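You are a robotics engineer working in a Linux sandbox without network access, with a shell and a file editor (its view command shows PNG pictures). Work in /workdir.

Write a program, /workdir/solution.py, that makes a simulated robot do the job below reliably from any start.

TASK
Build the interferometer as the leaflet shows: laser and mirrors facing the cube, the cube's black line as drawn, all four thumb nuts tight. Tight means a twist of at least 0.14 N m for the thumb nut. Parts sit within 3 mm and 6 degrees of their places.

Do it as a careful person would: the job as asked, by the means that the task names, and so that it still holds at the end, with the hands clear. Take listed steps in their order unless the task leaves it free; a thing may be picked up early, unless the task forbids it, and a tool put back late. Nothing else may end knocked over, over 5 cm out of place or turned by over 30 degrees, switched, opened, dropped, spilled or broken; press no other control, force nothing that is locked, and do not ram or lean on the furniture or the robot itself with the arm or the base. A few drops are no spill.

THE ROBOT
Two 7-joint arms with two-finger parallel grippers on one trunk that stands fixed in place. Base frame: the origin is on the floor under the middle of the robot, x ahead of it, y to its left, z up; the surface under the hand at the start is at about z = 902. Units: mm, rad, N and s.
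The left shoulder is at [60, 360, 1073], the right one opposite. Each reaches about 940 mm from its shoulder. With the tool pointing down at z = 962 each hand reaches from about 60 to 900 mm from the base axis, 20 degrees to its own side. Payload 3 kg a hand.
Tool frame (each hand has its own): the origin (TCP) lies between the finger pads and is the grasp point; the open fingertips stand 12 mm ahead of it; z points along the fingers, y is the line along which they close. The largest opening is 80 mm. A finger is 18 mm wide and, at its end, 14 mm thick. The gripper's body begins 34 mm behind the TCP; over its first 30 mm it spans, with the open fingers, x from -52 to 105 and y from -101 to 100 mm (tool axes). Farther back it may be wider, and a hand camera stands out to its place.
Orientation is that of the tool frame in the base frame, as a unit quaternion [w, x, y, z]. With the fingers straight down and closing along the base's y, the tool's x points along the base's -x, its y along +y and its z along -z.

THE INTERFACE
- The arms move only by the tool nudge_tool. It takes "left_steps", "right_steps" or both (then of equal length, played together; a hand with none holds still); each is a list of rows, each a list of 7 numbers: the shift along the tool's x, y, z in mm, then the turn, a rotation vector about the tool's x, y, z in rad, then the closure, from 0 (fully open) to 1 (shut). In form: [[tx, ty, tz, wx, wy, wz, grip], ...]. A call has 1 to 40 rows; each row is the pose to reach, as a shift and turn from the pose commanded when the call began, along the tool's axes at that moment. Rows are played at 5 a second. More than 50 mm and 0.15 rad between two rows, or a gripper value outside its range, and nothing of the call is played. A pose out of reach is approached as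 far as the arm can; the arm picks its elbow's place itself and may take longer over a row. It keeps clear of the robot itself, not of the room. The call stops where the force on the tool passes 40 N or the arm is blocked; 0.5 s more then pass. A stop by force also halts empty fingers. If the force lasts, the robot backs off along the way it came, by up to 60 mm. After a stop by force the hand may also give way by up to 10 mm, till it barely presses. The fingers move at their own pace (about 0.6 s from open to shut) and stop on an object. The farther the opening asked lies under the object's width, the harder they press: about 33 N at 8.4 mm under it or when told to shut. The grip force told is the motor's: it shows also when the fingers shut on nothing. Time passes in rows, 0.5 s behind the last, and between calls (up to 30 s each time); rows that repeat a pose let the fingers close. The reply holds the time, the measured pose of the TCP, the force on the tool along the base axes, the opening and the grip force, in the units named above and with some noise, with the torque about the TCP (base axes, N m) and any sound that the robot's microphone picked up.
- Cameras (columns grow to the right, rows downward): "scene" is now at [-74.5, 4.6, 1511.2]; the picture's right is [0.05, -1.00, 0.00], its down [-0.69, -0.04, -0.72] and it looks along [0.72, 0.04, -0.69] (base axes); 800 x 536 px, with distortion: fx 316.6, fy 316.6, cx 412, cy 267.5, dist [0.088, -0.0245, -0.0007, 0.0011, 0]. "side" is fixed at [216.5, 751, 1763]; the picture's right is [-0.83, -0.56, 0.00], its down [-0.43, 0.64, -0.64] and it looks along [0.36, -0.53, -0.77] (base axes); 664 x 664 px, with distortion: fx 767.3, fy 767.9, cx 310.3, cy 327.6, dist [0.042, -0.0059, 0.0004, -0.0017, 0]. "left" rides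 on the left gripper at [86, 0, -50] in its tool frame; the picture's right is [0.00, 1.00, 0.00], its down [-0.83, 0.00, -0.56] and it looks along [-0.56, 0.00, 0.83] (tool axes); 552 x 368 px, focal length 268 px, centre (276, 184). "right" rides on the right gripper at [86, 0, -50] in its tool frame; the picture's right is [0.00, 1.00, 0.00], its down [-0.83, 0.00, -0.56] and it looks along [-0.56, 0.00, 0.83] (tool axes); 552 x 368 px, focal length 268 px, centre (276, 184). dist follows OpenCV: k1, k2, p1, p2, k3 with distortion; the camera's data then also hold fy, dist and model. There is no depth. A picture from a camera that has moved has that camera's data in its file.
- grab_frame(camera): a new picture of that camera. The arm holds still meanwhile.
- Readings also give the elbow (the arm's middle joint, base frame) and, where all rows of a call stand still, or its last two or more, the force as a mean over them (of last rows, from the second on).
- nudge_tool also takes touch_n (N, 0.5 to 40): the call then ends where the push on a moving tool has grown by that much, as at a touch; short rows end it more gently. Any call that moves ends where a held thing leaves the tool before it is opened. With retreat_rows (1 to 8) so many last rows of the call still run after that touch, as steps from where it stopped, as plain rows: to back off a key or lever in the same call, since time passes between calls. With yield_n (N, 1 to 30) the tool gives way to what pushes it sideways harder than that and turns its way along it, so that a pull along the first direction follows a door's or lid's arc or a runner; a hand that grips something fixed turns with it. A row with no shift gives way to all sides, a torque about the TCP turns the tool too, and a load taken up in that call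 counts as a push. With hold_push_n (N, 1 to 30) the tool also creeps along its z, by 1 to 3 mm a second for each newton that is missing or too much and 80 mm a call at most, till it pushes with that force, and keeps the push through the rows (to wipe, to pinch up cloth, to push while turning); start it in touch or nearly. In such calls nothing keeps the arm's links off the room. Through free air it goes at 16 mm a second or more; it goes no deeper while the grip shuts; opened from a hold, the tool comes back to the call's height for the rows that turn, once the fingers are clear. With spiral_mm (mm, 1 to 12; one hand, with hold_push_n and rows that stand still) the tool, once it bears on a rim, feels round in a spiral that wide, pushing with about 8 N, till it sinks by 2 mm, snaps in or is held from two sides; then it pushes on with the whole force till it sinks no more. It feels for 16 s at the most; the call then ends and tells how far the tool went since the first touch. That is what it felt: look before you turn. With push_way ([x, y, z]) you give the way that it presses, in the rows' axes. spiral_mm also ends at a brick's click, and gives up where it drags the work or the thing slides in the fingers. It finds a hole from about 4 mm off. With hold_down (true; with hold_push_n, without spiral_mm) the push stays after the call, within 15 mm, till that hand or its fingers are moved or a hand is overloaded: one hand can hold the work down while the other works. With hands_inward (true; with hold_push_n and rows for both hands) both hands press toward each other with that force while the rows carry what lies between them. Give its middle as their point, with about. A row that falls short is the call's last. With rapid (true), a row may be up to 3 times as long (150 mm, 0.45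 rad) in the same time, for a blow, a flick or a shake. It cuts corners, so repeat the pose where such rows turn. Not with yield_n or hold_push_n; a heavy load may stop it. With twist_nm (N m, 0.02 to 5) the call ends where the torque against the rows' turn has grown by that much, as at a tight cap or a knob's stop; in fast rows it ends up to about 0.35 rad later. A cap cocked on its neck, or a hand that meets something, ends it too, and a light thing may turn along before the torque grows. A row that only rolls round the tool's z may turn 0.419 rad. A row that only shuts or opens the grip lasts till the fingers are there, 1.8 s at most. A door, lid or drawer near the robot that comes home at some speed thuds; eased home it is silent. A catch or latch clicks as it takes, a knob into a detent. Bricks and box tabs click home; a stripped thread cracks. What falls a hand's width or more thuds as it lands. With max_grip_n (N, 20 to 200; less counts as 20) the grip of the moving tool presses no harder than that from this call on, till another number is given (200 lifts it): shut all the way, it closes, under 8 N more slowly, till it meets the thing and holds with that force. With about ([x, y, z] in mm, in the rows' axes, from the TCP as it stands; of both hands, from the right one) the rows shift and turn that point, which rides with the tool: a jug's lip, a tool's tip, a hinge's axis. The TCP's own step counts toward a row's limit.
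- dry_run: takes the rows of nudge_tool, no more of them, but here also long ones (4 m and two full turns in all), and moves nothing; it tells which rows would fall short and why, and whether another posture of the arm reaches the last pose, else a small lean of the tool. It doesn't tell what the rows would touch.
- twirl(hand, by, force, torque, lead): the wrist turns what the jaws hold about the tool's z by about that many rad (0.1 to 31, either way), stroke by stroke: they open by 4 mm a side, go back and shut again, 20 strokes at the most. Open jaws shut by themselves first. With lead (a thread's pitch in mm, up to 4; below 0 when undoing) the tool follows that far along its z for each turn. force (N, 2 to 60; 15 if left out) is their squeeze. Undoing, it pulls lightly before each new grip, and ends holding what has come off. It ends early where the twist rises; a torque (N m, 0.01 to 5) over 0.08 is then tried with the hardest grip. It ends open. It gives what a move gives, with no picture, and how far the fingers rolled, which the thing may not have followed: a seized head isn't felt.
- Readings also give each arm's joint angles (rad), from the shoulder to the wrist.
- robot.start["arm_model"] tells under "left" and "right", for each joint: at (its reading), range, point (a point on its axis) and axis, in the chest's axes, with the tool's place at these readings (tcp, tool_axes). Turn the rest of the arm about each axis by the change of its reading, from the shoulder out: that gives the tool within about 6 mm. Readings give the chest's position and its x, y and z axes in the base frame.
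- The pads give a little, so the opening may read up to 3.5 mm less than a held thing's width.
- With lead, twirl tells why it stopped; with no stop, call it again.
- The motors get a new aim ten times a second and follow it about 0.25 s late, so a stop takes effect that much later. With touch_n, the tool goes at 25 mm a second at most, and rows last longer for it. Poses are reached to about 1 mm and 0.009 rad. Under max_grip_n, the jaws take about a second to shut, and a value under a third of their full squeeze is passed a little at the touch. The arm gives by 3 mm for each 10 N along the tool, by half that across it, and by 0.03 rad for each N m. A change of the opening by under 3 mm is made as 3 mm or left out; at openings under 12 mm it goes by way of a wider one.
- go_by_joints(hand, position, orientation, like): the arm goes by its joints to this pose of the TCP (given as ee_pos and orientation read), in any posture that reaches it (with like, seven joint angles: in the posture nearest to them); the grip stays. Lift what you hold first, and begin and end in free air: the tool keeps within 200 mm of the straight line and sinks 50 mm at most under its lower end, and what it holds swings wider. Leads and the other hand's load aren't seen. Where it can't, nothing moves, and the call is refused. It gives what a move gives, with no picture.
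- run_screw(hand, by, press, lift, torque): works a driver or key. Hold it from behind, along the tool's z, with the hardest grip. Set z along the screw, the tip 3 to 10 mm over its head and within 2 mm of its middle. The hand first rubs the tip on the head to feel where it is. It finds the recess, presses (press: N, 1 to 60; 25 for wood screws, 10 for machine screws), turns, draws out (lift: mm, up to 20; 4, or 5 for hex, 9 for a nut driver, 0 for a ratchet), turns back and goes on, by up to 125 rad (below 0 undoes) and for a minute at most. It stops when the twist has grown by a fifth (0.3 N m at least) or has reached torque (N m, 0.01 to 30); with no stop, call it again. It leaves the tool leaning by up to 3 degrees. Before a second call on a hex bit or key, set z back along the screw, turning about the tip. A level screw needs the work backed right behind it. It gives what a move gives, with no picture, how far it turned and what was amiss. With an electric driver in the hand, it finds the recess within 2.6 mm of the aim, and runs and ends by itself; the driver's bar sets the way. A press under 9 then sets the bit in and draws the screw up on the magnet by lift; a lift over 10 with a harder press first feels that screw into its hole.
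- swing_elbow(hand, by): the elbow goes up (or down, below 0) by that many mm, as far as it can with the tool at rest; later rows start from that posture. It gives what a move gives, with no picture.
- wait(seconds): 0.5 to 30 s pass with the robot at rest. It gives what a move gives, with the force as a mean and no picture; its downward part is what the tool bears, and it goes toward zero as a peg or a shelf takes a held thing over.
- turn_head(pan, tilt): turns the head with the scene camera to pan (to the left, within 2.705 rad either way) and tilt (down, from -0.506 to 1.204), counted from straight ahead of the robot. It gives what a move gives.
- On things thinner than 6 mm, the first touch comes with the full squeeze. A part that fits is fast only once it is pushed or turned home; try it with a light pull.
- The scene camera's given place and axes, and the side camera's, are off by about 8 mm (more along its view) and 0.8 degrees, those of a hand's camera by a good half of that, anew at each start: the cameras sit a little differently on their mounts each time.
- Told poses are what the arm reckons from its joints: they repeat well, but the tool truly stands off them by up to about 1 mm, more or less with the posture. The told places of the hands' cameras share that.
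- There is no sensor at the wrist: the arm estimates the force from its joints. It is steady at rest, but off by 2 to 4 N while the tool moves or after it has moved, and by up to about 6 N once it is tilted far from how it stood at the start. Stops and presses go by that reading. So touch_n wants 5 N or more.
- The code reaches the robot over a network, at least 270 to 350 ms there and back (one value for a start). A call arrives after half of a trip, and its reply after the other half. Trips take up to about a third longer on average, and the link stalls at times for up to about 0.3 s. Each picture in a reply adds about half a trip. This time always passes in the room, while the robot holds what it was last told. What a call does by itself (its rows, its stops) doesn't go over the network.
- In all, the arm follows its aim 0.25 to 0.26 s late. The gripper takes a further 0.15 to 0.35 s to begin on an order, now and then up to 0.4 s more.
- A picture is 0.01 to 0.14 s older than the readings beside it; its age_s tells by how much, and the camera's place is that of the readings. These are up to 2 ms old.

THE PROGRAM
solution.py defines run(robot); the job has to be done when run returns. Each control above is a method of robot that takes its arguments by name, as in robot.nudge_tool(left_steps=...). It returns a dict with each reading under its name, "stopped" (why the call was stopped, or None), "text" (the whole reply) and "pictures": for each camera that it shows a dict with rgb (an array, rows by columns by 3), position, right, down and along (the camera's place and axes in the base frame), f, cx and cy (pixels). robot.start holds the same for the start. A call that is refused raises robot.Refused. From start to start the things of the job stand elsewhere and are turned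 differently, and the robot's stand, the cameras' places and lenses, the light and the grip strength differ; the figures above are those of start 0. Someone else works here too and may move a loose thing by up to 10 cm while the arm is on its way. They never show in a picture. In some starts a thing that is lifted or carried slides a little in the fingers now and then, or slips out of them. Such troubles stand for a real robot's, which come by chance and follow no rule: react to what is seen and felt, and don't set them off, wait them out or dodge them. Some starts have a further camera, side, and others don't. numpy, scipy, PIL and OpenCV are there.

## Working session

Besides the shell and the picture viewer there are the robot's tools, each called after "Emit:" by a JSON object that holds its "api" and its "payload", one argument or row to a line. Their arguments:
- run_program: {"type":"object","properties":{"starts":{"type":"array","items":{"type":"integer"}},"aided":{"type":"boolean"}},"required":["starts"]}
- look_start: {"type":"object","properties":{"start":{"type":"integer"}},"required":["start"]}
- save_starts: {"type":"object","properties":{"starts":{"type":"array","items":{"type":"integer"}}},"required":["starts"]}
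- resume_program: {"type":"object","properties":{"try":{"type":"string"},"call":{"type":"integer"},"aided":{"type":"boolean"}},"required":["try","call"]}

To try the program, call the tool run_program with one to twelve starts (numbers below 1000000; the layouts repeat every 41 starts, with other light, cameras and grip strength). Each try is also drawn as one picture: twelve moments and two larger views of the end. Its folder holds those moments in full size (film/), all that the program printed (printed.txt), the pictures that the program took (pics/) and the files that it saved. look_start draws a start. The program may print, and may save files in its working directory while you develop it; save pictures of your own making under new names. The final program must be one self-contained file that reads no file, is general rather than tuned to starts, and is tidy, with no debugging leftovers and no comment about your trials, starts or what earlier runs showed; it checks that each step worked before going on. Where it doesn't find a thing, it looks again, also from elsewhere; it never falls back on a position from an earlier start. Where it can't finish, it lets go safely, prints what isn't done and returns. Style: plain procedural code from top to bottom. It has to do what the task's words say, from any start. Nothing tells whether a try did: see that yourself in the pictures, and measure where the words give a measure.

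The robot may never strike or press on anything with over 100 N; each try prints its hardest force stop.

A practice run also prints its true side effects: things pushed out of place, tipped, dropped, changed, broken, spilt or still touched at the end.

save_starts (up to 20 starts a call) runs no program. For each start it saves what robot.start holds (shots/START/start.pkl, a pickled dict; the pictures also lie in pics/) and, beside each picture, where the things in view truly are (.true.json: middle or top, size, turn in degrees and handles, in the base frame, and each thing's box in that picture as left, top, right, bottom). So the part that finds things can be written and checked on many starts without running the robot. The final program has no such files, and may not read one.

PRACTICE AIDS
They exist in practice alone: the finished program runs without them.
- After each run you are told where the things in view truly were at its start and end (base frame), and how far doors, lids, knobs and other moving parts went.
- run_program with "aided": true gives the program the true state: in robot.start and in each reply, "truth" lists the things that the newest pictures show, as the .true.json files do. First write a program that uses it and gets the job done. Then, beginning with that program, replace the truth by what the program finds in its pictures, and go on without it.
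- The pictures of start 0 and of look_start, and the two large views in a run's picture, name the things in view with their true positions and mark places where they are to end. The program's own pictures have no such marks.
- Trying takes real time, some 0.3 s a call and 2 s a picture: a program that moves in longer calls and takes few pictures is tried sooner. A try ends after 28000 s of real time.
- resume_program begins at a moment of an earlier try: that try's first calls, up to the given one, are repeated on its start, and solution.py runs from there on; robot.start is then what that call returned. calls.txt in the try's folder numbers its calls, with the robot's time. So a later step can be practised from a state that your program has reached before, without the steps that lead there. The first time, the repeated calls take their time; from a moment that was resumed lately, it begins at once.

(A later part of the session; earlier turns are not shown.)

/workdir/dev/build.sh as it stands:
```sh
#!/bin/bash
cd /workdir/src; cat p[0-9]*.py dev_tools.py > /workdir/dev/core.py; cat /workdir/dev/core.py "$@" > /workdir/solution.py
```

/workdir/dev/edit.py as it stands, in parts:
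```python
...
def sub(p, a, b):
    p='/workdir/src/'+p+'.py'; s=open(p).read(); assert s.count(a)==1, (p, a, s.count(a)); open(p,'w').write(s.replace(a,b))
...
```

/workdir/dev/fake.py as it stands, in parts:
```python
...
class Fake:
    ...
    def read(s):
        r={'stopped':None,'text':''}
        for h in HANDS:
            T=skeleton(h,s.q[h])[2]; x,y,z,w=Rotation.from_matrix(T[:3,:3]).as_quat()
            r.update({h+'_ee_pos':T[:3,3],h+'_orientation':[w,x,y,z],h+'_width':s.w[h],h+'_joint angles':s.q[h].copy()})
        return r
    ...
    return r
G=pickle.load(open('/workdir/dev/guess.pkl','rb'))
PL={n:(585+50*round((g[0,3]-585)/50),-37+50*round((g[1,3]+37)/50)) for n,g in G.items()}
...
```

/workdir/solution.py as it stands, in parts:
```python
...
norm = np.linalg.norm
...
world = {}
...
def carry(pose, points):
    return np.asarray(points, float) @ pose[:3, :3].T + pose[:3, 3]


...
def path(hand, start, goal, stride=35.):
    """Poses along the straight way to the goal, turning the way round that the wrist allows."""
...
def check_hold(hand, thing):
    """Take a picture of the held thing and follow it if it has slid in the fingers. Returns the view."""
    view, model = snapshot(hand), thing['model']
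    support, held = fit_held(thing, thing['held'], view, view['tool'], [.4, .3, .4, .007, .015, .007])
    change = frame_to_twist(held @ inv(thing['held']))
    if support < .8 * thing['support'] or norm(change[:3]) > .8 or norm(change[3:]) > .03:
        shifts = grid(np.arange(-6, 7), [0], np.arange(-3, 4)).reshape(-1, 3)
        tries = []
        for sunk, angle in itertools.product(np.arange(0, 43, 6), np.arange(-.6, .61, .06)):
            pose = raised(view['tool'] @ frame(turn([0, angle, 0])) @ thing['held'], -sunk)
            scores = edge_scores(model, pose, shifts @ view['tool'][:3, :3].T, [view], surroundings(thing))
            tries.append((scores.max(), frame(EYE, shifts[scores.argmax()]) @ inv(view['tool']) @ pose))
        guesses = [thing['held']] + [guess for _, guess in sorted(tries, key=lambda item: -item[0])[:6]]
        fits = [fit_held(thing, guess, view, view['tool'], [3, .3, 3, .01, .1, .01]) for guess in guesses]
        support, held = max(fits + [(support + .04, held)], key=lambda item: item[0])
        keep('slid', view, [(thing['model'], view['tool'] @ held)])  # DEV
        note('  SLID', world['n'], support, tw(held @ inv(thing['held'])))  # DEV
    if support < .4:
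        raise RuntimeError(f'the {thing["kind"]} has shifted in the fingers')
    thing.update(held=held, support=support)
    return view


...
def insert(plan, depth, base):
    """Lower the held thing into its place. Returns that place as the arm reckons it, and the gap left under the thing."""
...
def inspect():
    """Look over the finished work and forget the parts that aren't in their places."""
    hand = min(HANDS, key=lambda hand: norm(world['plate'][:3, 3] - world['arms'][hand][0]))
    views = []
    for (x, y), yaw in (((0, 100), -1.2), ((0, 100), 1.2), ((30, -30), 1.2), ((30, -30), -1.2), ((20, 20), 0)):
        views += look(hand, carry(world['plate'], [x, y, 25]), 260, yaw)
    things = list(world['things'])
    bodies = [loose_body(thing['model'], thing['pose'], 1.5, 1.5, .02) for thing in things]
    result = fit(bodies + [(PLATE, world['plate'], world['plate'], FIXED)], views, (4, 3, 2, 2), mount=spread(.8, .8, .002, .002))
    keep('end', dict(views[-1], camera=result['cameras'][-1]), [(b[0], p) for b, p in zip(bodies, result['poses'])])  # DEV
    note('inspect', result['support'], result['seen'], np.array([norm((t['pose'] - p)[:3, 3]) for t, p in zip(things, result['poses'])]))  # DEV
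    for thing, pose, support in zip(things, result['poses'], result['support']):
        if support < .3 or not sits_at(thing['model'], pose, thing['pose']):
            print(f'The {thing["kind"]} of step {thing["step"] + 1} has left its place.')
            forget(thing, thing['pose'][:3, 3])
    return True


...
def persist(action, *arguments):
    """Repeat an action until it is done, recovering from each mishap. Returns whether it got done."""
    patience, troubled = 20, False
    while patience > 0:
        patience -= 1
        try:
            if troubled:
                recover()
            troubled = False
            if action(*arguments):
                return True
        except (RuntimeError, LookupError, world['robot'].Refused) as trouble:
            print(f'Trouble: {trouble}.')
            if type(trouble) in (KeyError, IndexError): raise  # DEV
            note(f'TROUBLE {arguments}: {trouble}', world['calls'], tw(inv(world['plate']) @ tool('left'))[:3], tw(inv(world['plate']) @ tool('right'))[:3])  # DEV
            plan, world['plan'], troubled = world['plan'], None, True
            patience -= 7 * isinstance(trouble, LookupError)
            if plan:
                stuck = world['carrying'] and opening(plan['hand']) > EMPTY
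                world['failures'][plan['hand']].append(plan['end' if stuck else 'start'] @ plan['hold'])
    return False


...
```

View /workdir/v/a.png

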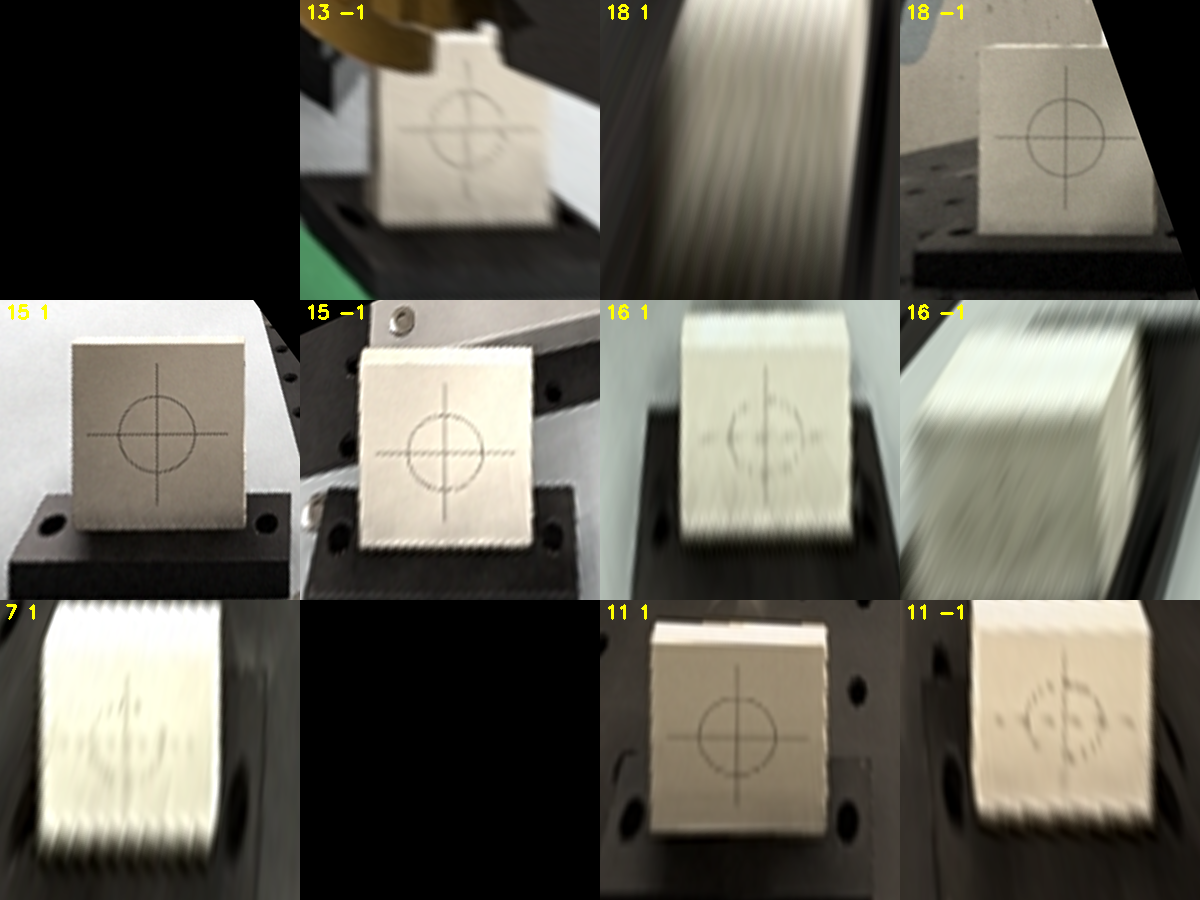

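```bash
cd /workdir; cat dev/edit.py; python3 - <<'P'
import sys; sys.path.insert(0,'/workdir/dev')
from edit import *
sub('p8',"    if support < .4:\n        raise RuntimeError(f'the {thing[\"kind\"]} has shifted","    if support < min(.4, .7 * thing['support']):\n        raise RuntimeError(f'the {thing[\"kind\"]} has shifted")
sub('p8',"        except (RuntimeError, LookupError, world['robot'].Refused) as trouble:","        except (RuntimeError, LookupError, ValueError, cv2.error, world['robot'].Refused) as trouble:")
sub('p8',"if type(trouble) in (KeyError, IndexError): raise  # DEV","if type(trouble) in (KeyError, IndexError) or isinstance(trouble, (ValueError, cv2.error)) and not isinstance(trouble, world['robot'].Refused): raise  # DEV")
sub('p8',"np.array([norm((t['pose'] - p)[:3, 3]) for t, p in zip(things, result['poses'])]))  # DEV","np.array([norm(carry(t['pose'] - p, t['model']['middle'])) for t, p in zip(things, result['poses'])]))  # DEV")
P
cat > dev/final.sh <<'E'
#!/bin/bash
# the tidy build: no development lines
cd /workdir/src; cat p[0-9]*.py | grep -v '# DEV$' > "${1:-/workdir/solution.py}"
E
chmod +x dev/final.sh; dev/final.sh /tmp/final.py; wc /tmp/final.py; awk '{ if (length($0)>120) a++; if (length($0)>130) b++; if (length($0)>140) c++ } END {print a,b,c}' /tmp/final.py
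cat > dev/lint.py <<'E'
"""unused names and undefined names in a single file"""
import ast,sys,builtins,re
src=open(sys.argv[1]).read(); tree=ast.parse(src)
top={}
for n in tree.body:
    if isinstance(n,ast.FunctionDef):
        if n.name in top: print('twice',n.name)
        top[n.name]=n.lineno
    elif isinstance(n,ast.Assign):
        for t in n.targets:
            for x in ast.walk(t):
                if isinstance(x,ast.Name) and isinstance(x.ctx,ast.Store): top[x.id]=n.lineno
    elif isinstance(n,(ast.Import,ast.ImportFrom)):
        for a in n.names: top[a.asname or a.name]=n.lineno
loads={x.id for x in ast.walk(tree) if isinstance(x,ast.Name) and isinstance(x.ctx,ast.Load)}
print('unused top',[k for k in top if k not in loads])
for f in tree.body:
    if isinstance(f,ast.FunctionDef):
        st={x.id for x in ast.walk(f) if isinstance(x,ast.Name) and isinstance(x.ctx,ast.Store)}|{x.arg for x in ast.walk(f) if isinstance(x,ast.arg)}|{x.name for x in ast.walk(f) if isinstance(x,(ast.ExceptHandler,ast.FunctionDef)) and x is not f}
        ld={x.id for x in ast.walk(f) if isinstance(x,ast.Name) and isinstance(x.ctx,ast.Load)}
        un=[k for k in st-ld if k and k!='_']; ud=[k for k in ld-st-set(top)-set(dir(builtins))]; sh=[k for k in st if k in top or k in dir(builtins) and k!='_']
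        if un or ud or sh: print(f.name,'unused',un,'undefined',ud,'shadows',sh)
E
python3 dev/lint.py /tmp/final.py
```

```text
import re
def sub(p, a, b):
    p='/workdir/src/'+p+'.py'; s=open(p).read(); assert s.count(a)==1, (p, a, s.count(a)); open(p,'w').write(s.replace(a,b))
def swap(p, name, new):
    p='/workdir/src/'+p+'.py'; s=open(p).read()
    i=s.index('\ndef %s('%name)+1; j=re.search(r'\n\n\n(?=\S)|\n*\Z', s[i:]).start()+i
    open(p,'w').write(s[:i]+new.strip('\n')+s[j:])
 1900 12515 97056 /tmp/final.py
57 19 8
unused top ['run']
visible_edges unused [] undefined [] shadows ['opening']
spread unused [] undefined [] shadows ['shift']
path unused [] undefined [] shadows ['shift']
loose_body unused [] undefined [] shadows ['shift']
search unused [] undefined [] shadows ['shift']
settle unused ['attempt'] undefined [] shadows []
sight_target unused [] undefined [] shadows ['placed']
insert unused ['reply'] undefined [] shadows []
```

```bash
cd /workdir; dev/build.sh; python3 -c "import solution; print('ok')"
```

```text
ok
```

Emit:
{"api": "run_program", "payload": {
  "starts": [19,20,21,22,24,25,26,27,29,41,43,44]
}}

```text
start 19: the program ran to its end; ended at 2092 s after 764 calls; force stops 0; side effects: none; picture: runs/025_start19/film.png
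truly, at the start (base frame, mm): cell mount middle [397.0, 34.0, 922.0], turned -40.0 degrees; cell mount middle [593.0, -227.0, 924.0], turned 63.0 degrees; mirror cell middle [692.0, -265.0, 933.0], turned -91.0 degrees; mirror cell middle [691.0, -320.0, 933.0], turned -91.0 degrees; lens cell middle [693.0, -210.0, 933.0], turned -91.0 degrees; lens holder middle [805.0, 355.0, 922.0], turned -28.0 degrees; prism table middle [597.0, 383.0, 918.0], turned 37.0 degrees; splitter cube middle [897.0, 448.0, 913.0], turned -144.0 degrees; viewing screen middle [367.0, 416.0, 934.0], turned -165.0 degrees; laser riser middle [565.0, 507.0, 917.0], turned -168.0 degrees; laser head middle [661.0, 469.0, 916.0], turned 40.0 degrees; clamp bridge middle [518.0, 393.0, 920.0], turned 101.0 degrees; thumb nut middle [357.0, -289.0, 910.0], turned 10.0 degrees; thumb nut middle [524.0, -197.0, 912.0], turned -21.0 degrees; thumb nut middle [440.0, -52.0, 910.0], turned 65.0 degrees; thumb nut middle [617.0, -132.0, 912.0], turned 21.0 degrees
truly, at the end (base frame, mm): cell mount middle [688.0, 63.0, 934.0], turned 0.0 degrees; cell mount middle [585.0, -41.0, 934.0], turned -90.0 degrees; mirror cell middle [585.0, -12.0, 959.0], turned -90.0 degrees; mirror cell middle [659.0, 63.0, 959.0], turned 0.0 degrees; lens cell middle [584.0, 128.0, 959.0], turned -90.0 degrees; lens holder middle [585.0, 128.0, 934.0], turned -90.0 degrees; prism table middle [585.0, 62.0, 928.0], turned -90.0 degrees; splitter cube middle [586.0, 63.0, 952.0], turned -90.0 degrees; viewing screen middle [512.0, 62.0, 946.0], turned 90.0 degrees; laser riser middle [585.0, 210.0, 927.0], turned -90.0 degrees; laser head middle [586.0, 206.0, 952.0], turned -90.0 degrees; clamp bridge middle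 [585.0, 210.0, 956.0], turned 90.0 degrees; thumb nut middle [609.0, 210.0, 985.0], turned -100.0 degrees; thumb nut middle [562.0, 210.0, 985.0], turned -50.0 degrees; thumb nut middle [585.0, -64.0, 932.0], turned 56.0 degrees; thumb nut middle [712.0, 63.0, 932.0], turned 89.0 degrees
Trouble: the thumb nut is not where it should be.
The interferometer is built.

start 20: the program ran to its end; ended at 1895 s after 703 calls; force stops 0; side effects: none; picture: runs/025_start20/film.png
truly, at the start (base frame, mm): cell mount middle [648.0, -283.0, 924.0], turned 124.0 degrees; cell mount middle [405.0, -134.0, 922.0], turned 75.0 degrees; mirror cell middle [739.0, -364.0, 933.0], turned -91.0 degrees; mirror cell middle [739.0, -419.0, 933.0], turned -91.0 degrees; lens cell middle [740.0, -309.0, 933.0], turned -91.0 degrees; lens holder middle [738.0, 278.0, 924.0], turned 123.0 degrees; prism table middle [482.0, 263.0, 916.0], turned 0.0 degrees; splitter cube middle [423.0, 74.0, 913.0], turned -103.0 degrees; viewing screen middle [378.0, 334.0, 934.0], turned -172.0 degrees; laser riser middle [685.0, 379.0, 917.0], turned -34.0 degrees; laser head middle [603.0, 263.0, 916.0], turned 2.0 degrees; clamp bridge middle [849.0, 303.0, 918.0], turned 102.0 degrees; thumb nut middle [720.0, -200.0, 910.0], turned 127.0 degrees; thumb nut middle [401.0, -427.0, 910.0], turned 126.0 degrees; thumb nut middle [480.0, -360.0, 910.0], turned 138.0 degrees; thumb nut middle [616.0, -199.0, 911.0], turned -42.0 degrees
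truly, at the end (base frame, mm): cell mount middle [635.0, -141.0, 934.0], turned -90.0 degrees; cell mount middle [738.0, -37.0, 934.0], turned 0.0 degrees; mirror cell middle [635.0, -112.0, 959.0], turned -90.0 degrees; mirror cell middle [710.0, -37.0, 959.0], turned 0.0 degrees; lens cell middle [635.0, 29.0, 959.0], turned -90.0 degrees; lens holder middle [635.0, 28.0, 934.0], turned 90.0 degrees; prism table middle [635.0, -37.0, 928.0], turned -90.0 degrees; splitter cube middle [635.0, -37.0, 952.0], turned -90.0 degrees; viewing screen middle [562.0, -37.0, 946.0], turned 90.0 degrees; laser riser middle [635.0, 110.0, 927.0], turned -90.0 degrees; laser head middle [635.0, 106.0, 952.0], turned -90.0 degrees; clamp bridge middle [635.0, 110.0, 956.0], turned 90.0 degrees; thumb nut middle [658.0, 110.0, 985.0], turned 80.0 degrees; thumb nut middle [635.0, -164.0, 932.0], turned 142.0 degrees; thumb nut middle [762.0, -37.0, 932.0], turned 95.0 degrees; thumb nut middle [612.0, 110.0, 985.0], turned -107.0 degrees
The interferometer is built.

start 21: the program ran to its end; ended at 2052 s after 784 calls; force stops 0; side effects: none; picture: runs/025_start21/film.png
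truly, at the start (base frame, mm): cell mount middle [537.0, -218.0, 924.0], turned 166.0 degrees; cell mount middle [409.0, -65.0, 922.0], turned -28.0 degrees; mirror cell middle [696.0, -214.0, 933.0], turned -97.0 degrees; mirror cell middle [689.0, -269.0, 933.0], turned -97.0 degrees; lens cell middle [703.0, -160.0, 933.0], turned -97.0 degrees; lens holder middle [402.0, 232.0, 922.0], turned -151.0 degrees; prism table middle [514.0, 357.0, 918.0], turned 80.0 degrees; splitter cube middle [704.0, 396.0, 915.0], turned 112.0 degrees; viewing screen middle [475.0, 294.0, 936.0], turned -176.0 degrees; laser riser middle [855.0, 413.0, 915.0], turned -78.0 degrees; laser head middle [610.0, 344.0, 916.0], turned 22.0 degrees; clamp bridge middle [598.0, 545.0, 920.0], turned -40.0 degrees; thumb nut middle [372.0, -291.0, 910.0], turned 55.0 degrees; thumb nut middle [793.0, -386.0, 910.0], turned 164.0 degrees; thumb nut middle [699.0, -408.0, 910.0], turned -176.0 degrees; thumb nut middle [636.0, -384.0, 910.0], turned -29.0 degrees
truly, at the end (base frame, mm): cell mount middle [585.0, -40.0, 934.0], turned -90.0 degrees; cell mount middle [688.0, 63.0, 934.0], turned 0.0 degrees; mirror cell middle [586.0, -12.0, 959.0], turned -90.0 degrees; mirror cell middle [660.0, 63.0, 959.0], turned 1.0 degrees; lens cell middle [585.0, 127.0, 959.0], turned -89.0 degrees; lens holder middle [585.0, 128.0, 934.0], turned -89.0 degrees; prism table middle [585.0, 63.0, 928.0], turned 90.0 degrees; splitter cube middle [585.0, 63.0, 952.0], turned 90.0 degrees; viewing screen middle [512.0, 63.0, 946.0], turned 90.0 degrees; laser riser middle [586.0, 211.0, 927.0], turned 90.0 degrees; laser head middle [586.0, 206.0, 952.0], turned -90.0 degrees; clamp bridge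 middle [586.0, 210.0, 956.0], turned -91.0 degrees; thumb nut middle [562.0, 210.0, 985.0], turned -69.0 degrees; thumb nut middle [609.0, 210.0, 985.0], turned 77.0 degrees; thumb nut middle [712.0, 63.0, 932.0], turned 134.0 degrees; thumb nut middle [585.0, -64.0, 932.0], turned -83.0 degrees
The interferometer is built.

start 22: the program ran to its end; ended at 2083 s after 752 calls; force stops 0; side effects: none; picture: runs/025_start22/film.png
truly, at the start (base frame, mm): cell mount middle [463.0, -350.0, 922.0], turned -98.0 degrees; cell mount middle [606.0, -310.0, 924.0], turned 93.0 degrees; mirror cell middle [749.0, -254.0, 933.0], turned -90.0 degrees; mirror cell middle [749.0, -309.0, 933.0], turned -90.0 degrees; lens cell middle [749.0, -199.0, 933.0], turned -90.0 degrees; lens holder middle [460.0, 53.0, 922.0], turned 120.0 degrees; prism table middle [867.0, 360.0, 916.0], turned 103.0 degrees; splitter cube middle [486.0, 141.0, 913.0], turned -141.0 degrees; viewing screen middle [802.0, 424.0, 936.0], turned -20.0 degrees; laser riser middle [441.0, 444.0, 915.0], turned 172.0 degrees; laser head middle [704.0, 307.0, 916.0], turned -48.0 degrees; clamp bridge middle [668.0, 542.0, 918.0], turned 179.0 degrees; thumb nut middle [719.0, -456.0, 910.0], turned 165.0 degrees; thumb nut middle [452.0, -161.0, 910.0], turned -151.0 degrees; thumb nut middle [782.0, -380.0, 912.0], turned 42.0 degrees; thumb nut middle [593.0, -190.0, 912.0], turned 45.0 degrees
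truly, at the end (base frame, mm): cell mount middle [635.0, -90.0, 934.0], turned -90.0 degrees; cell mount middle [738.0, 13.0, 934.0], turned 0.0 degrees; mirror cell middle [635.0, -62.0, 959.0], turned -90.0 degrees; mirror cell middle [710.0, 13.0, 959.0], turned 0.0 degrees; lens cell middle [634.0, 77.0, 959.0], turned -90.0 degrees; lens holder middle [635.0, 77.0, 934.0], turned 90.0 degrees; prism table middle [635.0, 13.0, 928.0], turned -90.0 degrees; splitter cube middle [635.0, 13.0, 952.0], turned -90.0 degrees; viewing screen middle [562.0, 13.0, 946.0], turned -90.0 degrees; laser riser middle [634.0, 160.0, 927.0], turned 90.0 degrees; laser head middle [634.0, 156.0, 952.0], turned -90.0 degrees; clamp bridge middle [634.0, 159.0, 956.0], turned 90.0 degrees; thumb nut middle [612.0, 160.0, 985.0], turned 141.0 degrees; thumb nut middle [762.0, 13.0, 932.0], turned -109.0 degrees; thumb nut middle [659.0, 160.0, 985.0], turned 14.0 degrees; thumb nut middle [635.0, -114.0, 932.0], turned 29.0 degrees
Trouble: the splitter cube is not where it should be.
The interferometer is built.

start 24: the program ran to its end; ended at 2035 s after 746 calls; force stops 0; side effects: none; picture: runs/025_start24/film.png
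truly, at the start (base frame, mm): cell mount middle [590.0, -429.0, 924.0], turned 52.0 degrees; cell mount middle [365.0, -433.0, 922.0], turned 49.0 degrees; mirror cell middle [704.0, -380.0, 933.0], turned -109.0 degrees; mirror cell middle [686.0, -432.0, 933.0], turned -109.0 degrees; lens cell middle [721.0, -328.0, 933.0], turned -109.0 degrees; lens holder middle [622.0, 407.0, 924.0], turned 57.0 degrees; prism table middle [731.0, 314.0, 918.0], turned -47.0 degrees; splitter cube middle [494.0, -14.0, 913.0], turned 121.0 degrees; viewing screen middle [389.0, -5.0, 934.0], turned -15.0 degrees; laser riser middle [443.0, 269.0, 915.0], turned 81.0 degrees; laser head middle [930.0, 359.0, 914.0], turned 56.0 degrees; clamp bridge middle [685.0, 169.0, 920.0], turned -81.0 degrees; thumb nut middle [519.0, -136.0, 910.0], turned 3.0 degrees; thumb nut middle [397.0, -316.0, 910.0], turned 91.0 degrees; thumb nut middle [493.0, -81.0, 910.0], turned 173.0 degrees; thumb nut middle [946.0, -426.0, 910.0], turned -156.0 degrees
truly, at the end (base frame, mm): cell mount middle [738.0, -87.0, 934.0], turned -1.0 degrees; cell mount middle [635.0, -190.0, 934.0], turned -90.0 degrees; mirror cell middle [635.0, -162.0, 959.0], turned -90.0 degrees; mirror cell middle [710.0, -87.0, 959.0], turned 0.0 degrees; lens cell middle [635.0, -22.0, 959.0], turned -90.0 degrees; lens holder middle [635.0, -22.0, 934.0], turned 90.0 degrees; prism table middle [635.0, -87.0, 928.0], turned -90.0 degrees; splitter cube middle [634.0, -88.0, 952.0], turned 90.0 degrees; viewing screen middle [562.0, -87.0, 946.0], turned -90.0 degrees; laser riser middle [635.0, 59.0, 927.0], turned 90.0 degrees; laser head middle [635.0, 55.0, 952.0], turned -90.0 degrees; clamp bridge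 middle [636.0, 60.0, 956.0], turned -91.0 degrees; thumb nut middle [658.0, 60.0, 985.0], turned 56.0 degrees; thumb nut middle [635.0, -214.0, 932.0], turned 86.0 degrees; thumb nut middle [762.0, -87.0, 932.0], turned 18.0 degrees; thumb nut middle [611.0, 60.0, 985.0], turned 161.0 degrees
The interferometer is built.

start 25: the program ran to its end; ended at 1897 s after 706 calls; force stops 0; side effects: none; picture: runs/025_start25/film.png
truly, at the start (base frame, mm): cell mount middle [502.0, -285.0, 924.0], turned 83.0 degrees; cell mount middle [378.0, -264.0, 922.0], turned 177.0 degrees; mirror cell middle [709.0, -264.0, 933.0], turned -91.0 degrees; mirror cell middle [708.0, -319.0, 933.0], turned -91.0 degrees; lens cell middle [710.0, -209.0, 933.0], turned -91.0 degrees; lens holder middle [438.0, 93.0, 922.0], turned 76.0 degrees; prism table middle [501.0, 415.0, 918.0], turned -33.0 degrees; splitter cube middle [501.0, 252.0, 915.0], turned -93.0 degrees; viewing screen middle [403.0, 174.0, 934.0], turned 15.0 degrees; laser riser middle [619.0, 344.0, 917.0], turned -23.0 degrees; laser head middle [802.0, 318.0, 914.0], turned -144.0 degrees; clamp bridge middle [529.0, 335.0, 920.0], turned 159.0 degrees; thumb nut middle [394.0, 10.0, 910.0], turned -160.0 degrees; thumb nut middle [355.0, -131.0, 910.0], turned -102.0 degrees; thumb nut middle [389.0, -88.0, 910.0], turned 172.0 degrees; thumb nut middle [631.0, -270.0, 912.0], turned 172.0 degrees
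truly, at the end (base frame, mm): cell mount middle [688.0, 13.0, 934.0], turned 0.0 degrees; cell mount middle [585.0, -90.0, 934.0], turned -90.0 degrees; mirror cell middle [586.0, -61.0, 959.0], turned -90.0 degrees; mirror cell middle [660.0, 13.0, 959.0], turned 0.0 degrees; lens cell middle [585.0, 78.0, 959.0], turned -90.0 degrees; lens holder middle [585.0, 77.0, 934.0], turned 90.0 degrees; prism table middle [585.0, 13.0, 928.0], turned 90.0 degrees; splitter cube middle [585.0, 12.0, 952.0], turned -90.0 degrees; viewing screen middle [512.0, 13.0, 946.0], turned -90.0 degrees; laser riser middle [586.0, 160.0, 927.0], turned -90.0 degrees; laser head middle [586.0, 156.0, 952.0], turned -90.0 degrees; clamp bridge middle [585.0, 160.0, 956.0], turned 90.0 degrees; thumb nut middle [585.0, -114.0, 932.0], turned 175.0 degrees; thumb nut middle [609.0, 160.0, 985.0], turned -82.0 degrees; thumb nut middle [712.0, 13.0, 932.0], turned 88.0 degrees; thumb nut middle [562.0, 160.0, 985.0], turned 149.0 degrees
The interferometer is built.

start 26: the program ran to its end; ended at 2206 s after 822 calls; force stops 0; side effects: none; picture: runs/025_start26/film.png
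truly, at the start (base frame, mm): cell mount middle [578.0, -323.0, 924.0], turned 110.0 degrees; cell mount middle [397.0, -416.0, 922.0], turned -174.0 degrees; mirror cell middle [729.0, -379.0, 933.0], turned -93.0 degrees; mirror cell middle [726.0, -434.0, 933.0], turned -93.0 degrees; lens cell middle [731.0, -324.0, 933.0], turned -93.0 degrees; lens holder middle [391.0, 45.0, 922.0], turned -5.0 degrees; prism table middle [709.0, 185.0, 918.0], turned 59.0 degrees; splitter cube middle [459.0, 7.0, 913.0], turned 149.0 degrees; viewing screen middle [482.0, 195.0, 934.0], turned -67.0 degrees; laser riser middle [714.0, 268.0, 917.0], turned -5.0 degrees; laser head middle [886.0, 230.0, 914.0], turned -116.0 degrees; clamp bridge middle [392.0, 310.0, 918.0], turned 78.0 degrees; thumb nut middle [757.0, -568.0, 910.0], turned -29.0 degrees; thumb nut middle [404.0, -252.0, 910.0], turned 55.0 degrees; thumb nut middle [467.0, -443.0, 910.0], turned 21.0 degrees; thumb nut middle [725.0, -502.0, 912.0], turned 81.0 degrees
truly, at the end (base frame, mm): cell mount middle [738.0, -87.0, 934.0], turned 0.0 degrees; cell mount middle [635.0, -190.0, 934.0], turned -90.0 degrees; mirror cell middle [635.0, -162.0, 959.0], turned -90.0 degrees; mirror cell middle [710.0, -87.0, 959.0], turned 0.0 degrees; lens cell middle [635.0, -23.0, 959.0], turned -90.0 degrees; lens holder middle [635.0, -22.0, 934.0], turned -90.0 degrees; prism table middle [635.0, -87.0, 928.0], turned 90.0 degrees; splitter cube middle [635.0, -88.0, 952.0], turned 90.0 degrees; viewing screen middle [562.0, -87.0, 946.0], turned -90.0 degrees; laser riser middle [634.0, 60.0, 927.0], turned -90.0 degrees; laser head middle [635.0, 56.0, 952.0], turned -90.0 degrees; clamp bridge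 middle [634.0, 61.0, 956.0], turned 90.0 degrees; thumb nut middle [635.0, -214.0, 932.0], turned -26.0 degrees; thumb nut middle [612.0, 60.0, 985.0], turned -19.0 degrees; thumb nut middle [762.0, -87.0, 932.0], turned -17.0 degrees; thumb nut middle [658.0, 60.0, 985.0], turned 77.0 degrees
Trouble: the thumb nut slipped out of the fingers.
Trouble: the prism table is not where it should be.
Trouble: the clamp bridge slipped out of the fingers.
The interferometer is built.

start 27: the program ran to its end; ended at 1213 s after 461 calls; force stops 1, the hardest at 40 N; side effects: none; picture: runs/025_start27/film.png
truly, at the start (base frame, mm): cell mount middle [490.0, 44.0, 922.0], turned 61.0 degrees; cell mount middle [595.0, -365.0, 924.0], turned 125.0 degrees; mirror cell middle [778.0, -262.0, 933.0], turned -89.0 degrees; mirror cell middle [779.0, -317.0, 933.0], turned -89.0 degrees; lens cell middle [777.0, -207.0, 933.0], turned -89.0 degrees; lens holder middle [752.0, 350.0, 924.0], turned -45.0 degrees; prism table middle [499.0, 508.0, 916.0], turned 157.0 degrees; splitter cube middle [606.0, 355.0, 915.0], turned 159.0 degrees; viewing screen middle [630.0, 513.0, 936.0], turned -9.0 degrees; laser riser middle [441.0, 198.0, 915.0], turned 3.0 degrees; laser head middle [874.0, 356.0, 915.0], turned -34.0 degrees; clamp bridge middle [488.0, 302.0, 918.0], turned -41.0 degrees; thumb nut middle [675.0, -186.0, 912.0], turned 11.0 degrees; thumb nut middle [445.0, -211.0, 910.0], turned 142.0 degrees; thumb nut middle [489.0, -307.0, 910.0], turned 123.0 degrees; thumb nut middle [617.0, -195.0, 912.0], turned 14.0 degrees
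truly, at the end (base frame, mm): cell mount middle [788.0, 62.0, 934.0], turned -1.0 degrees; cell mount middle [685.0, -40.0, 934.0], turned -90.0 degrees; mirror cell middle [778.0, -262.0, 933.0], turned -89.0 degrees; mirror cell middle [779.0, -317.0, 933.0], turned -89.0 degrees; lens cell middle [777.0, -207.0, 933.0], turned -89.0 degrees; lens holder middle [752.0, 350.0, 924.0], turned -45.0 degrees; prism table middle [499.0, 508.0, 916.0], turned 157.0 degrees; splitter cube middle [606.0, 355.0, 915.0], turned 159.0 degrees; viewing screen middle [630.0, 513.0, 936.0], turned -9.0 degrees; laser riser middle [441.0, 198.0, 915.0], turned 3.0 degrees; laser head middle [874.0, 356.0, 915.0], turned -34.0 degrees; clamp bridge middle [488.0, 302.0, 918.0], turned -41.0 degrees; thumb nut middle [675.0, -186.0, 912.0], turned 11.0 degrees; thumb nut middle [812.0, 63.0, 938.0], turned -120.0 degrees; thumb nut middle [489.0, -307.0, 910.0], turned 123.0 degrees; thumb nut middle [617.0, -195.0, 912.0], turned 14.0 degrees
Trouble: the cell mount is not where it should be.
Trouble: the cell mount does not sit right.
Trouble: the thumb nut is not where it should be.
Trouble: the thumb nut is not where it should be.
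Trouble: the thumb nut is not where it should be.
Trouble: the thumb nut is not where it should be.
Trouble: the thumb nut is not where it should be.
Trouble: the thumb nut is not where it should be.
Trouble: the thumb nut is not where it should be.
Trouble: the thumb nut is not where it should be.
Trouble: the thumb nut is not where it should be.
Trouble: the thumb nut is not where it should be.
Trouble: the thumb nut is not where it should be.
Trouble: the thumb nut is not where it should be.
Trouble: the thumb nut is not where it should be.
Trouble: the thumb nut is not where it should be.
Trouble: the thumb nut is not where it should be.
Trouble: the thumb nut is not where it should be.
Trouble: the fingers do not get round the nut.
Trouble: the fingers do not get round the nut.
Trouble: the fingers do not get round the nut.
Not done: step 3, the thumb nut, is not tight; step 4, the thumb nut, is not in its place; step 5, the mirror cell, is not in its place; step 6, the mirror cell, is not in its place; step 7, the prism table, is not in its place; step 8, the splitter cube, is not in its place; step 9, the laser riser, is not in its place; step 10, the laser head, is not in its place; step 11, the clamp bridge, is not in its place; step 12, the thumb nut, is not in its place; step 13, the thumb nut, is not in its place; step 14, the lens holder, is not in its place; step 15, the lens cell, is not in its place; step 16, the viewing screen, is not in its place.

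start 29: the program ran to its end; ended at 2275 s after 886 calls; force stops 0; side effects: none; picture: runs/025_start29/film.png
truly, at the start (base frame, mm): cell mount middle [467.0, 246.0, 922.0], turned 124.0 degrees; cell mount middle [442.0, 118.0, 922.0], turned 125.0 degrees; mirror cell middle [699.0, -184.0, 933.0], turned -52.0 degrees; mirror cell middle [732.0, -228.0, 933.0], turned -52.0 degrees; lens cell middle [665.0, -141.0, 933.0], turned -52.0 degrees; lens holder middle [761.0, 488.0, 924.0], turned 19.0 degrees; prism table middle [565.0, 384.0, 918.0], turned -23.0 degrees; splitter cube middle [573.0, 655.0, 913.0], turned -103.0 degrees; viewing screen middle [445.0, 488.0, 934.0], turned -81.0 degrees; laser riser middle [676.0, 525.0, 917.0], turned -129.0 degrees; laser head middle [456.0, 384.0, 914.0], turned 145.0 degrees; clamp bridge middle [760.0, 398.0, 920.0], turned 31.0 degrees; thumb nut middle [764.0, -47.0, 912.0], turned -16.0 degrees; thumb nut middle [586.0, -104.0, 912.0], turned -113.0 degrees; thumb nut middle [891.0, -164.0, 910.0], turned 161.0 degrees; thumb nut middle [453.0, -330.0, 910.0], turned 37.0 degrees
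truly, at the end (base frame, mm): cell mount middle [635.0, 10.0, 934.0], turned -90.0 degrees; cell mount middle [739.0, 113.0, 934.0], turned 0.0 degrees; mirror cell middle [635.0, 38.0, 959.0], turned -90.0 degrees; mirror cell middle [710.0, 113.0, 959.0], turned 0.0 degrees; lens cell middle [634.0, 178.0, 959.0], turned 90.0 degrees; lens holder middle [635.0, 178.0, 934.0], turned 90.0 degrees; prism table middle [635.0, 113.0, 928.0], turned -90.0 degrees; splitter cube middle [636.0, 113.0, 952.0], turned -90.0 degrees; viewing screen middle [562.0, 113.0, 946.0], turned -90.0 degrees; laser riser middle [634.0, 260.0, 927.0], turned -90.0 degrees; laser head middle [634.0, 257.0, 952.0], turned -90.0 degrees; clamp bridge middle [634.0, 260.0, 956.0], turned -90.0 degrees; thumb nut middle [612.0, 260.0, 985.0], turned 139.0 degrees; thumb nut middle [762.0, 113.0, 932.0], turned -34.0 degrees; thumb nut middle [659.0, 260.0, 985.0], turned -154.0 degrees; thumb nut middle [635.0, -14.0, 932.0], turned 34.0 degrees
The interferometer is built.

start 41: the program ran to its end; ended at 2538 s after 918 calls; force stops 3, the hardest at 40 N; side effects: none; picture: runs/025_start41/film.png
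truly, at the start (base frame, mm): cell mount middle [403.0, -149.0, 922.0], turned -177.0 degrees; cell mount middle [541.0, -442.0, 924.0], turned -156.0 degrees; mirror cell middle [705.0, -363.0, 933.0], turned -89.0 degrees; mirror cell middle [706.0, -418.0, 933.0], turned -89.0 degrees; lens cell middle [704.0, -308.0, 933.0], turned -89.0 degrees; lens holder middle [372.0, 424.0, 922.0], turned -154.0 degrees; prism table middle [380.0, 207.0, 916.0], turned -71.0 degrees; splitter cube middle [409.0, 90.0, 913.0], turned -69.0 degrees; viewing screen middle [626.0, 445.0, 936.0], turned 63.0 degrees; laser riser middle [748.0, 455.0, 917.0], turned 99.0 degrees; laser head middle [640.0, 316.0, 916.0], turned 67.0 degrees; clamp bridge middle [549.0, 235.0, 920.0], turned 154.0 degrees; thumb nut middle [363.0, -213.0, 910.0], turned 71.0 degrees; thumb nut middle [543.0, -258.0, 912.0], turned -81.0 degrees; thumb nut middle [663.0, -215.0, 912.0], turned -99.0 degrees; thumb nut middle [369.0, -322.0, 910.0], turned 7.0 degrees
truly, at the end (base frame, mm): cell mount middle [585.0, -140.0, 934.0], turned -90.0 degrees; cell mount middle [689.0, -37.0, 934.0], turned 0.0 degrees; mirror cell middle [584.0, -111.0, 959.0], turned -90.0 degrees; mirror cell middle [660.0, -37.0, 959.0], turned 0.0 degrees; lens cell middle [585.0, 28.0, 959.0], turned -90.0 degrees; lens holder middle [585.0, 28.0, 934.0], turned 90.0 degrees; prism table middle [585.0, -37.0, 928.0], turned 90.0 degrees; splitter cube middle [585.0, -38.0, 952.0], turned -90.0 degrees; viewing screen middle [512.0, -38.0, 946.0], turned 90.0 degrees; laser riser middle [586.0, 110.0, 927.0], turned 88.0 degrees; laser head middle [585.0, 105.0, 952.0], turned -92.0 degrees; clamp bridge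 middle [586.0, 110.0, 956.0], turned 90.0 degrees; thumb nut middle [609.0, 110.0, 985.0], turned 79.0 degrees; thumb nut middle [712.0, -37.0, 932.0], turned -136.0 degrees; thumb nut middle [585.0, -164.0, 932.0], turned -144.0 degrees; thumb nut middle [562.0, 110.0, 985.0], turned 93.0 degrees
Trouble: the cell mount is not where it should be.
Trouble: the nut is not tight yet.
Trouble: the prism table slipped out of the fingers.
Trouble: the prism table slipped out of the fingers.
Trouble: the right hand did not arrive (stopped in row 1 (right hand): the force on the tool passed its limit at 40 N (the readings are from after the stop); the commanded pose is now the measured one).
The interferometer is built.

start 43: the program ran to its end; ended at 2059 s after 754 calls; force stops 0; side effects: none; picture: runs/025_start43/film.png
truly, at the start (base frame, mm): cell mount middle [704.0, -484.0, 924.0], turned 162.0 degrees; cell mount middle [405.0, -184.0, 922.0], turned 94.0 degrees; mirror cell middle [710.0, -337.0, 933.0], turned -90.0 degrees; mirror cell middle [710.0, -392.0, 933.0], turned -90.0 degrees; lens cell middle [710.0, -282.0, 933.0], turned -90.0 degrees; lens holder middle [435.0, 78.0, 922.0], turned 45.0 degrees; prism table middle [423.0, -63.0, 916.0], turned 64.0 degrees; splitter cube middle [601.0, 224.0, 915.0], turned -136.0 degrees; viewing screen middle [512.0, 279.0, 936.0], turned 84.0 degrees; laser riser middle [379.0, 276.0, 915.0], turned -163.0 degrees; laser head middle [844.0, 359.0, 914.0], turned -42.0 degrees; clamp bridge middle [636.0, 288.0, 920.0], turned -40.0 degrees; thumb nut middle [804.0, -416.0, 910.0], turned -78.0 degrees; thumb nut middle [593.0, -239.0, 912.0], turned -98.0 degrees;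 thumb nut middle [511.0, -319.0, 912.0], turned -31.0 degrees; thumb nut middle [467.0, -184.0, 911.0], turned -13.0 degrees
truly, at the end (base frame, mm): cell mount middle [585.0, -141.0, 934.0], turned -90.0 degrees; cell mount middle [688.0, -37.0, 934.0], turned 0.0 degrees; mirror cell middle [585.0, -112.0, 959.0], turned -90.0 degrees; mirror cell middle [659.0, -37.0, 959.0], turned 0.0 degrees; lens cell middle [586.0, 28.0, 959.0], turned -90.0 degrees; lens holder middle [585.0, 28.0, 934.0], turned 90.0 degrees; prism table middle [585.0, -37.0, 928.0], turned 90.0 degrees; splitter cube middle [585.0, -37.0, 952.0], turned -91.0 degrees; viewing screen middle [512.0, -37.0, 946.0], turned 90.0 degrees; laser riser middle [586.0, 111.0, 927.0], turned 90.0 degrees; laser head middle [586.0, 106.0, 952.0], turned -90.0 degrees; clamp bridge middle [586.0, 110.0, 956.0], turned -90.0 degrees; thumb nut middle [585.0, -164.0, 932.0], turned -60.0 degrees; thumb nut middle [608.0, 110.0, 985.0], turned -135.0 degrees; thumb nut middle [712.0, -37.0, 932.0], turned -78.0 degrees; thumb nut middle [561.0, 110.0, 985.0], turned 134.0 degrees
Trouble: the clamp bridge slipped out of the fingers.
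The interferometer is built.

start 44: the program ran to its end; ended at 2295 s after 914 calls; force stops 0; side effects: none; picture: runs/025_start44/film.png
truly, at the start (base frame, mm): cell mount middle [556.0, -93.0, 924.0], turned -118.0 degrees; cell mount middle [455.0, -117.0, 922.0], turned 3.0 degrees; mirror cell middle [760.0, -187.0, 933.0], turned -90.0 degrees; mirror cell middle [760.0, -242.0, 933.0], turned -90.0 degrees; lens cell middle [760.0, -132.0, 933.0], turned -90.0 degrees; lens holder middle [644.0, 524.0, 924.0], turned 94.0 degrees; prism table middle [427.0, 161.0, 916.0], turned -172.0 degrees; splitter cube middle [466.0, 426.0, 913.0], turned -105.0 degrees; viewing screen middle [718.0, 422.0, 936.0], turned -89.0 degrees; laser riser middle [586.0, 435.0, 917.0], turned -93.0 degrees; laser head middle [739.0, 558.0, 916.0], turned 39.0 degrees; clamp bridge middle [387.0, 412.0, 918.0], turned -143.0 degrees; thumb nut middle [873.0, -174.0, 910.0], turned 97.0 degrees; thumb nut middle [359.0, 122.0, 910.0], turned 99.0 degrees; thumb nut middle [657.0, -126.0, 912.0], turned 158.0 degrees; thumb nut middle [637.0, -257.0, 912.0], turned -52.0 degrees
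truly, at the end (base frame, mm): cell mount middle [739.0, 113.0, 934.0], turned 0.0 degrees; cell mount middle [635.0, 9.0, 934.0], turned -90.0 degrees; mirror cell middle [635.0, 37.0, 959.0], turned -89.0 degrees; mirror cell middle [710.0, 114.0, 959.0], turned 1.0 degrees; lens cell middle [636.0, 179.0, 959.0], turned -90.0 degrees; lens holder middle [636.0, 178.0, 934.0], turned 90.0 degrees; prism table middle [635.0, 113.0, 928.0], turned 90.0 degrees; splitter cube middle [636.0, 113.0, 952.0], turned -90.0 degrees; viewing screen middle [562.0, 113.0, 946.0], turned -90.0 degrees; laser riser middle [636.0, 261.0, 927.0], turned -90.0 degrees; laser head middle [636.0, 256.0, 952.0], turned -90.0 degrees; clamp bridge middle [635.0, 260.0, 956.0], turned 90.0 degrees; thumb nut middle [659.0, 260.0, 985.0], turned 141.0 degrees; thumb nut middle [762.0, 113.0, 932.0], turned 139.0 degrees; thumb nut middle [612.0, 260.0, 985.0], turned -63.0 degrees; thumb nut middle [635.0, -14.0, 932.0], turned -56.0 degrees
Trouble: the thumb nut slipped out of the fingers.
The interferometer is built.
```

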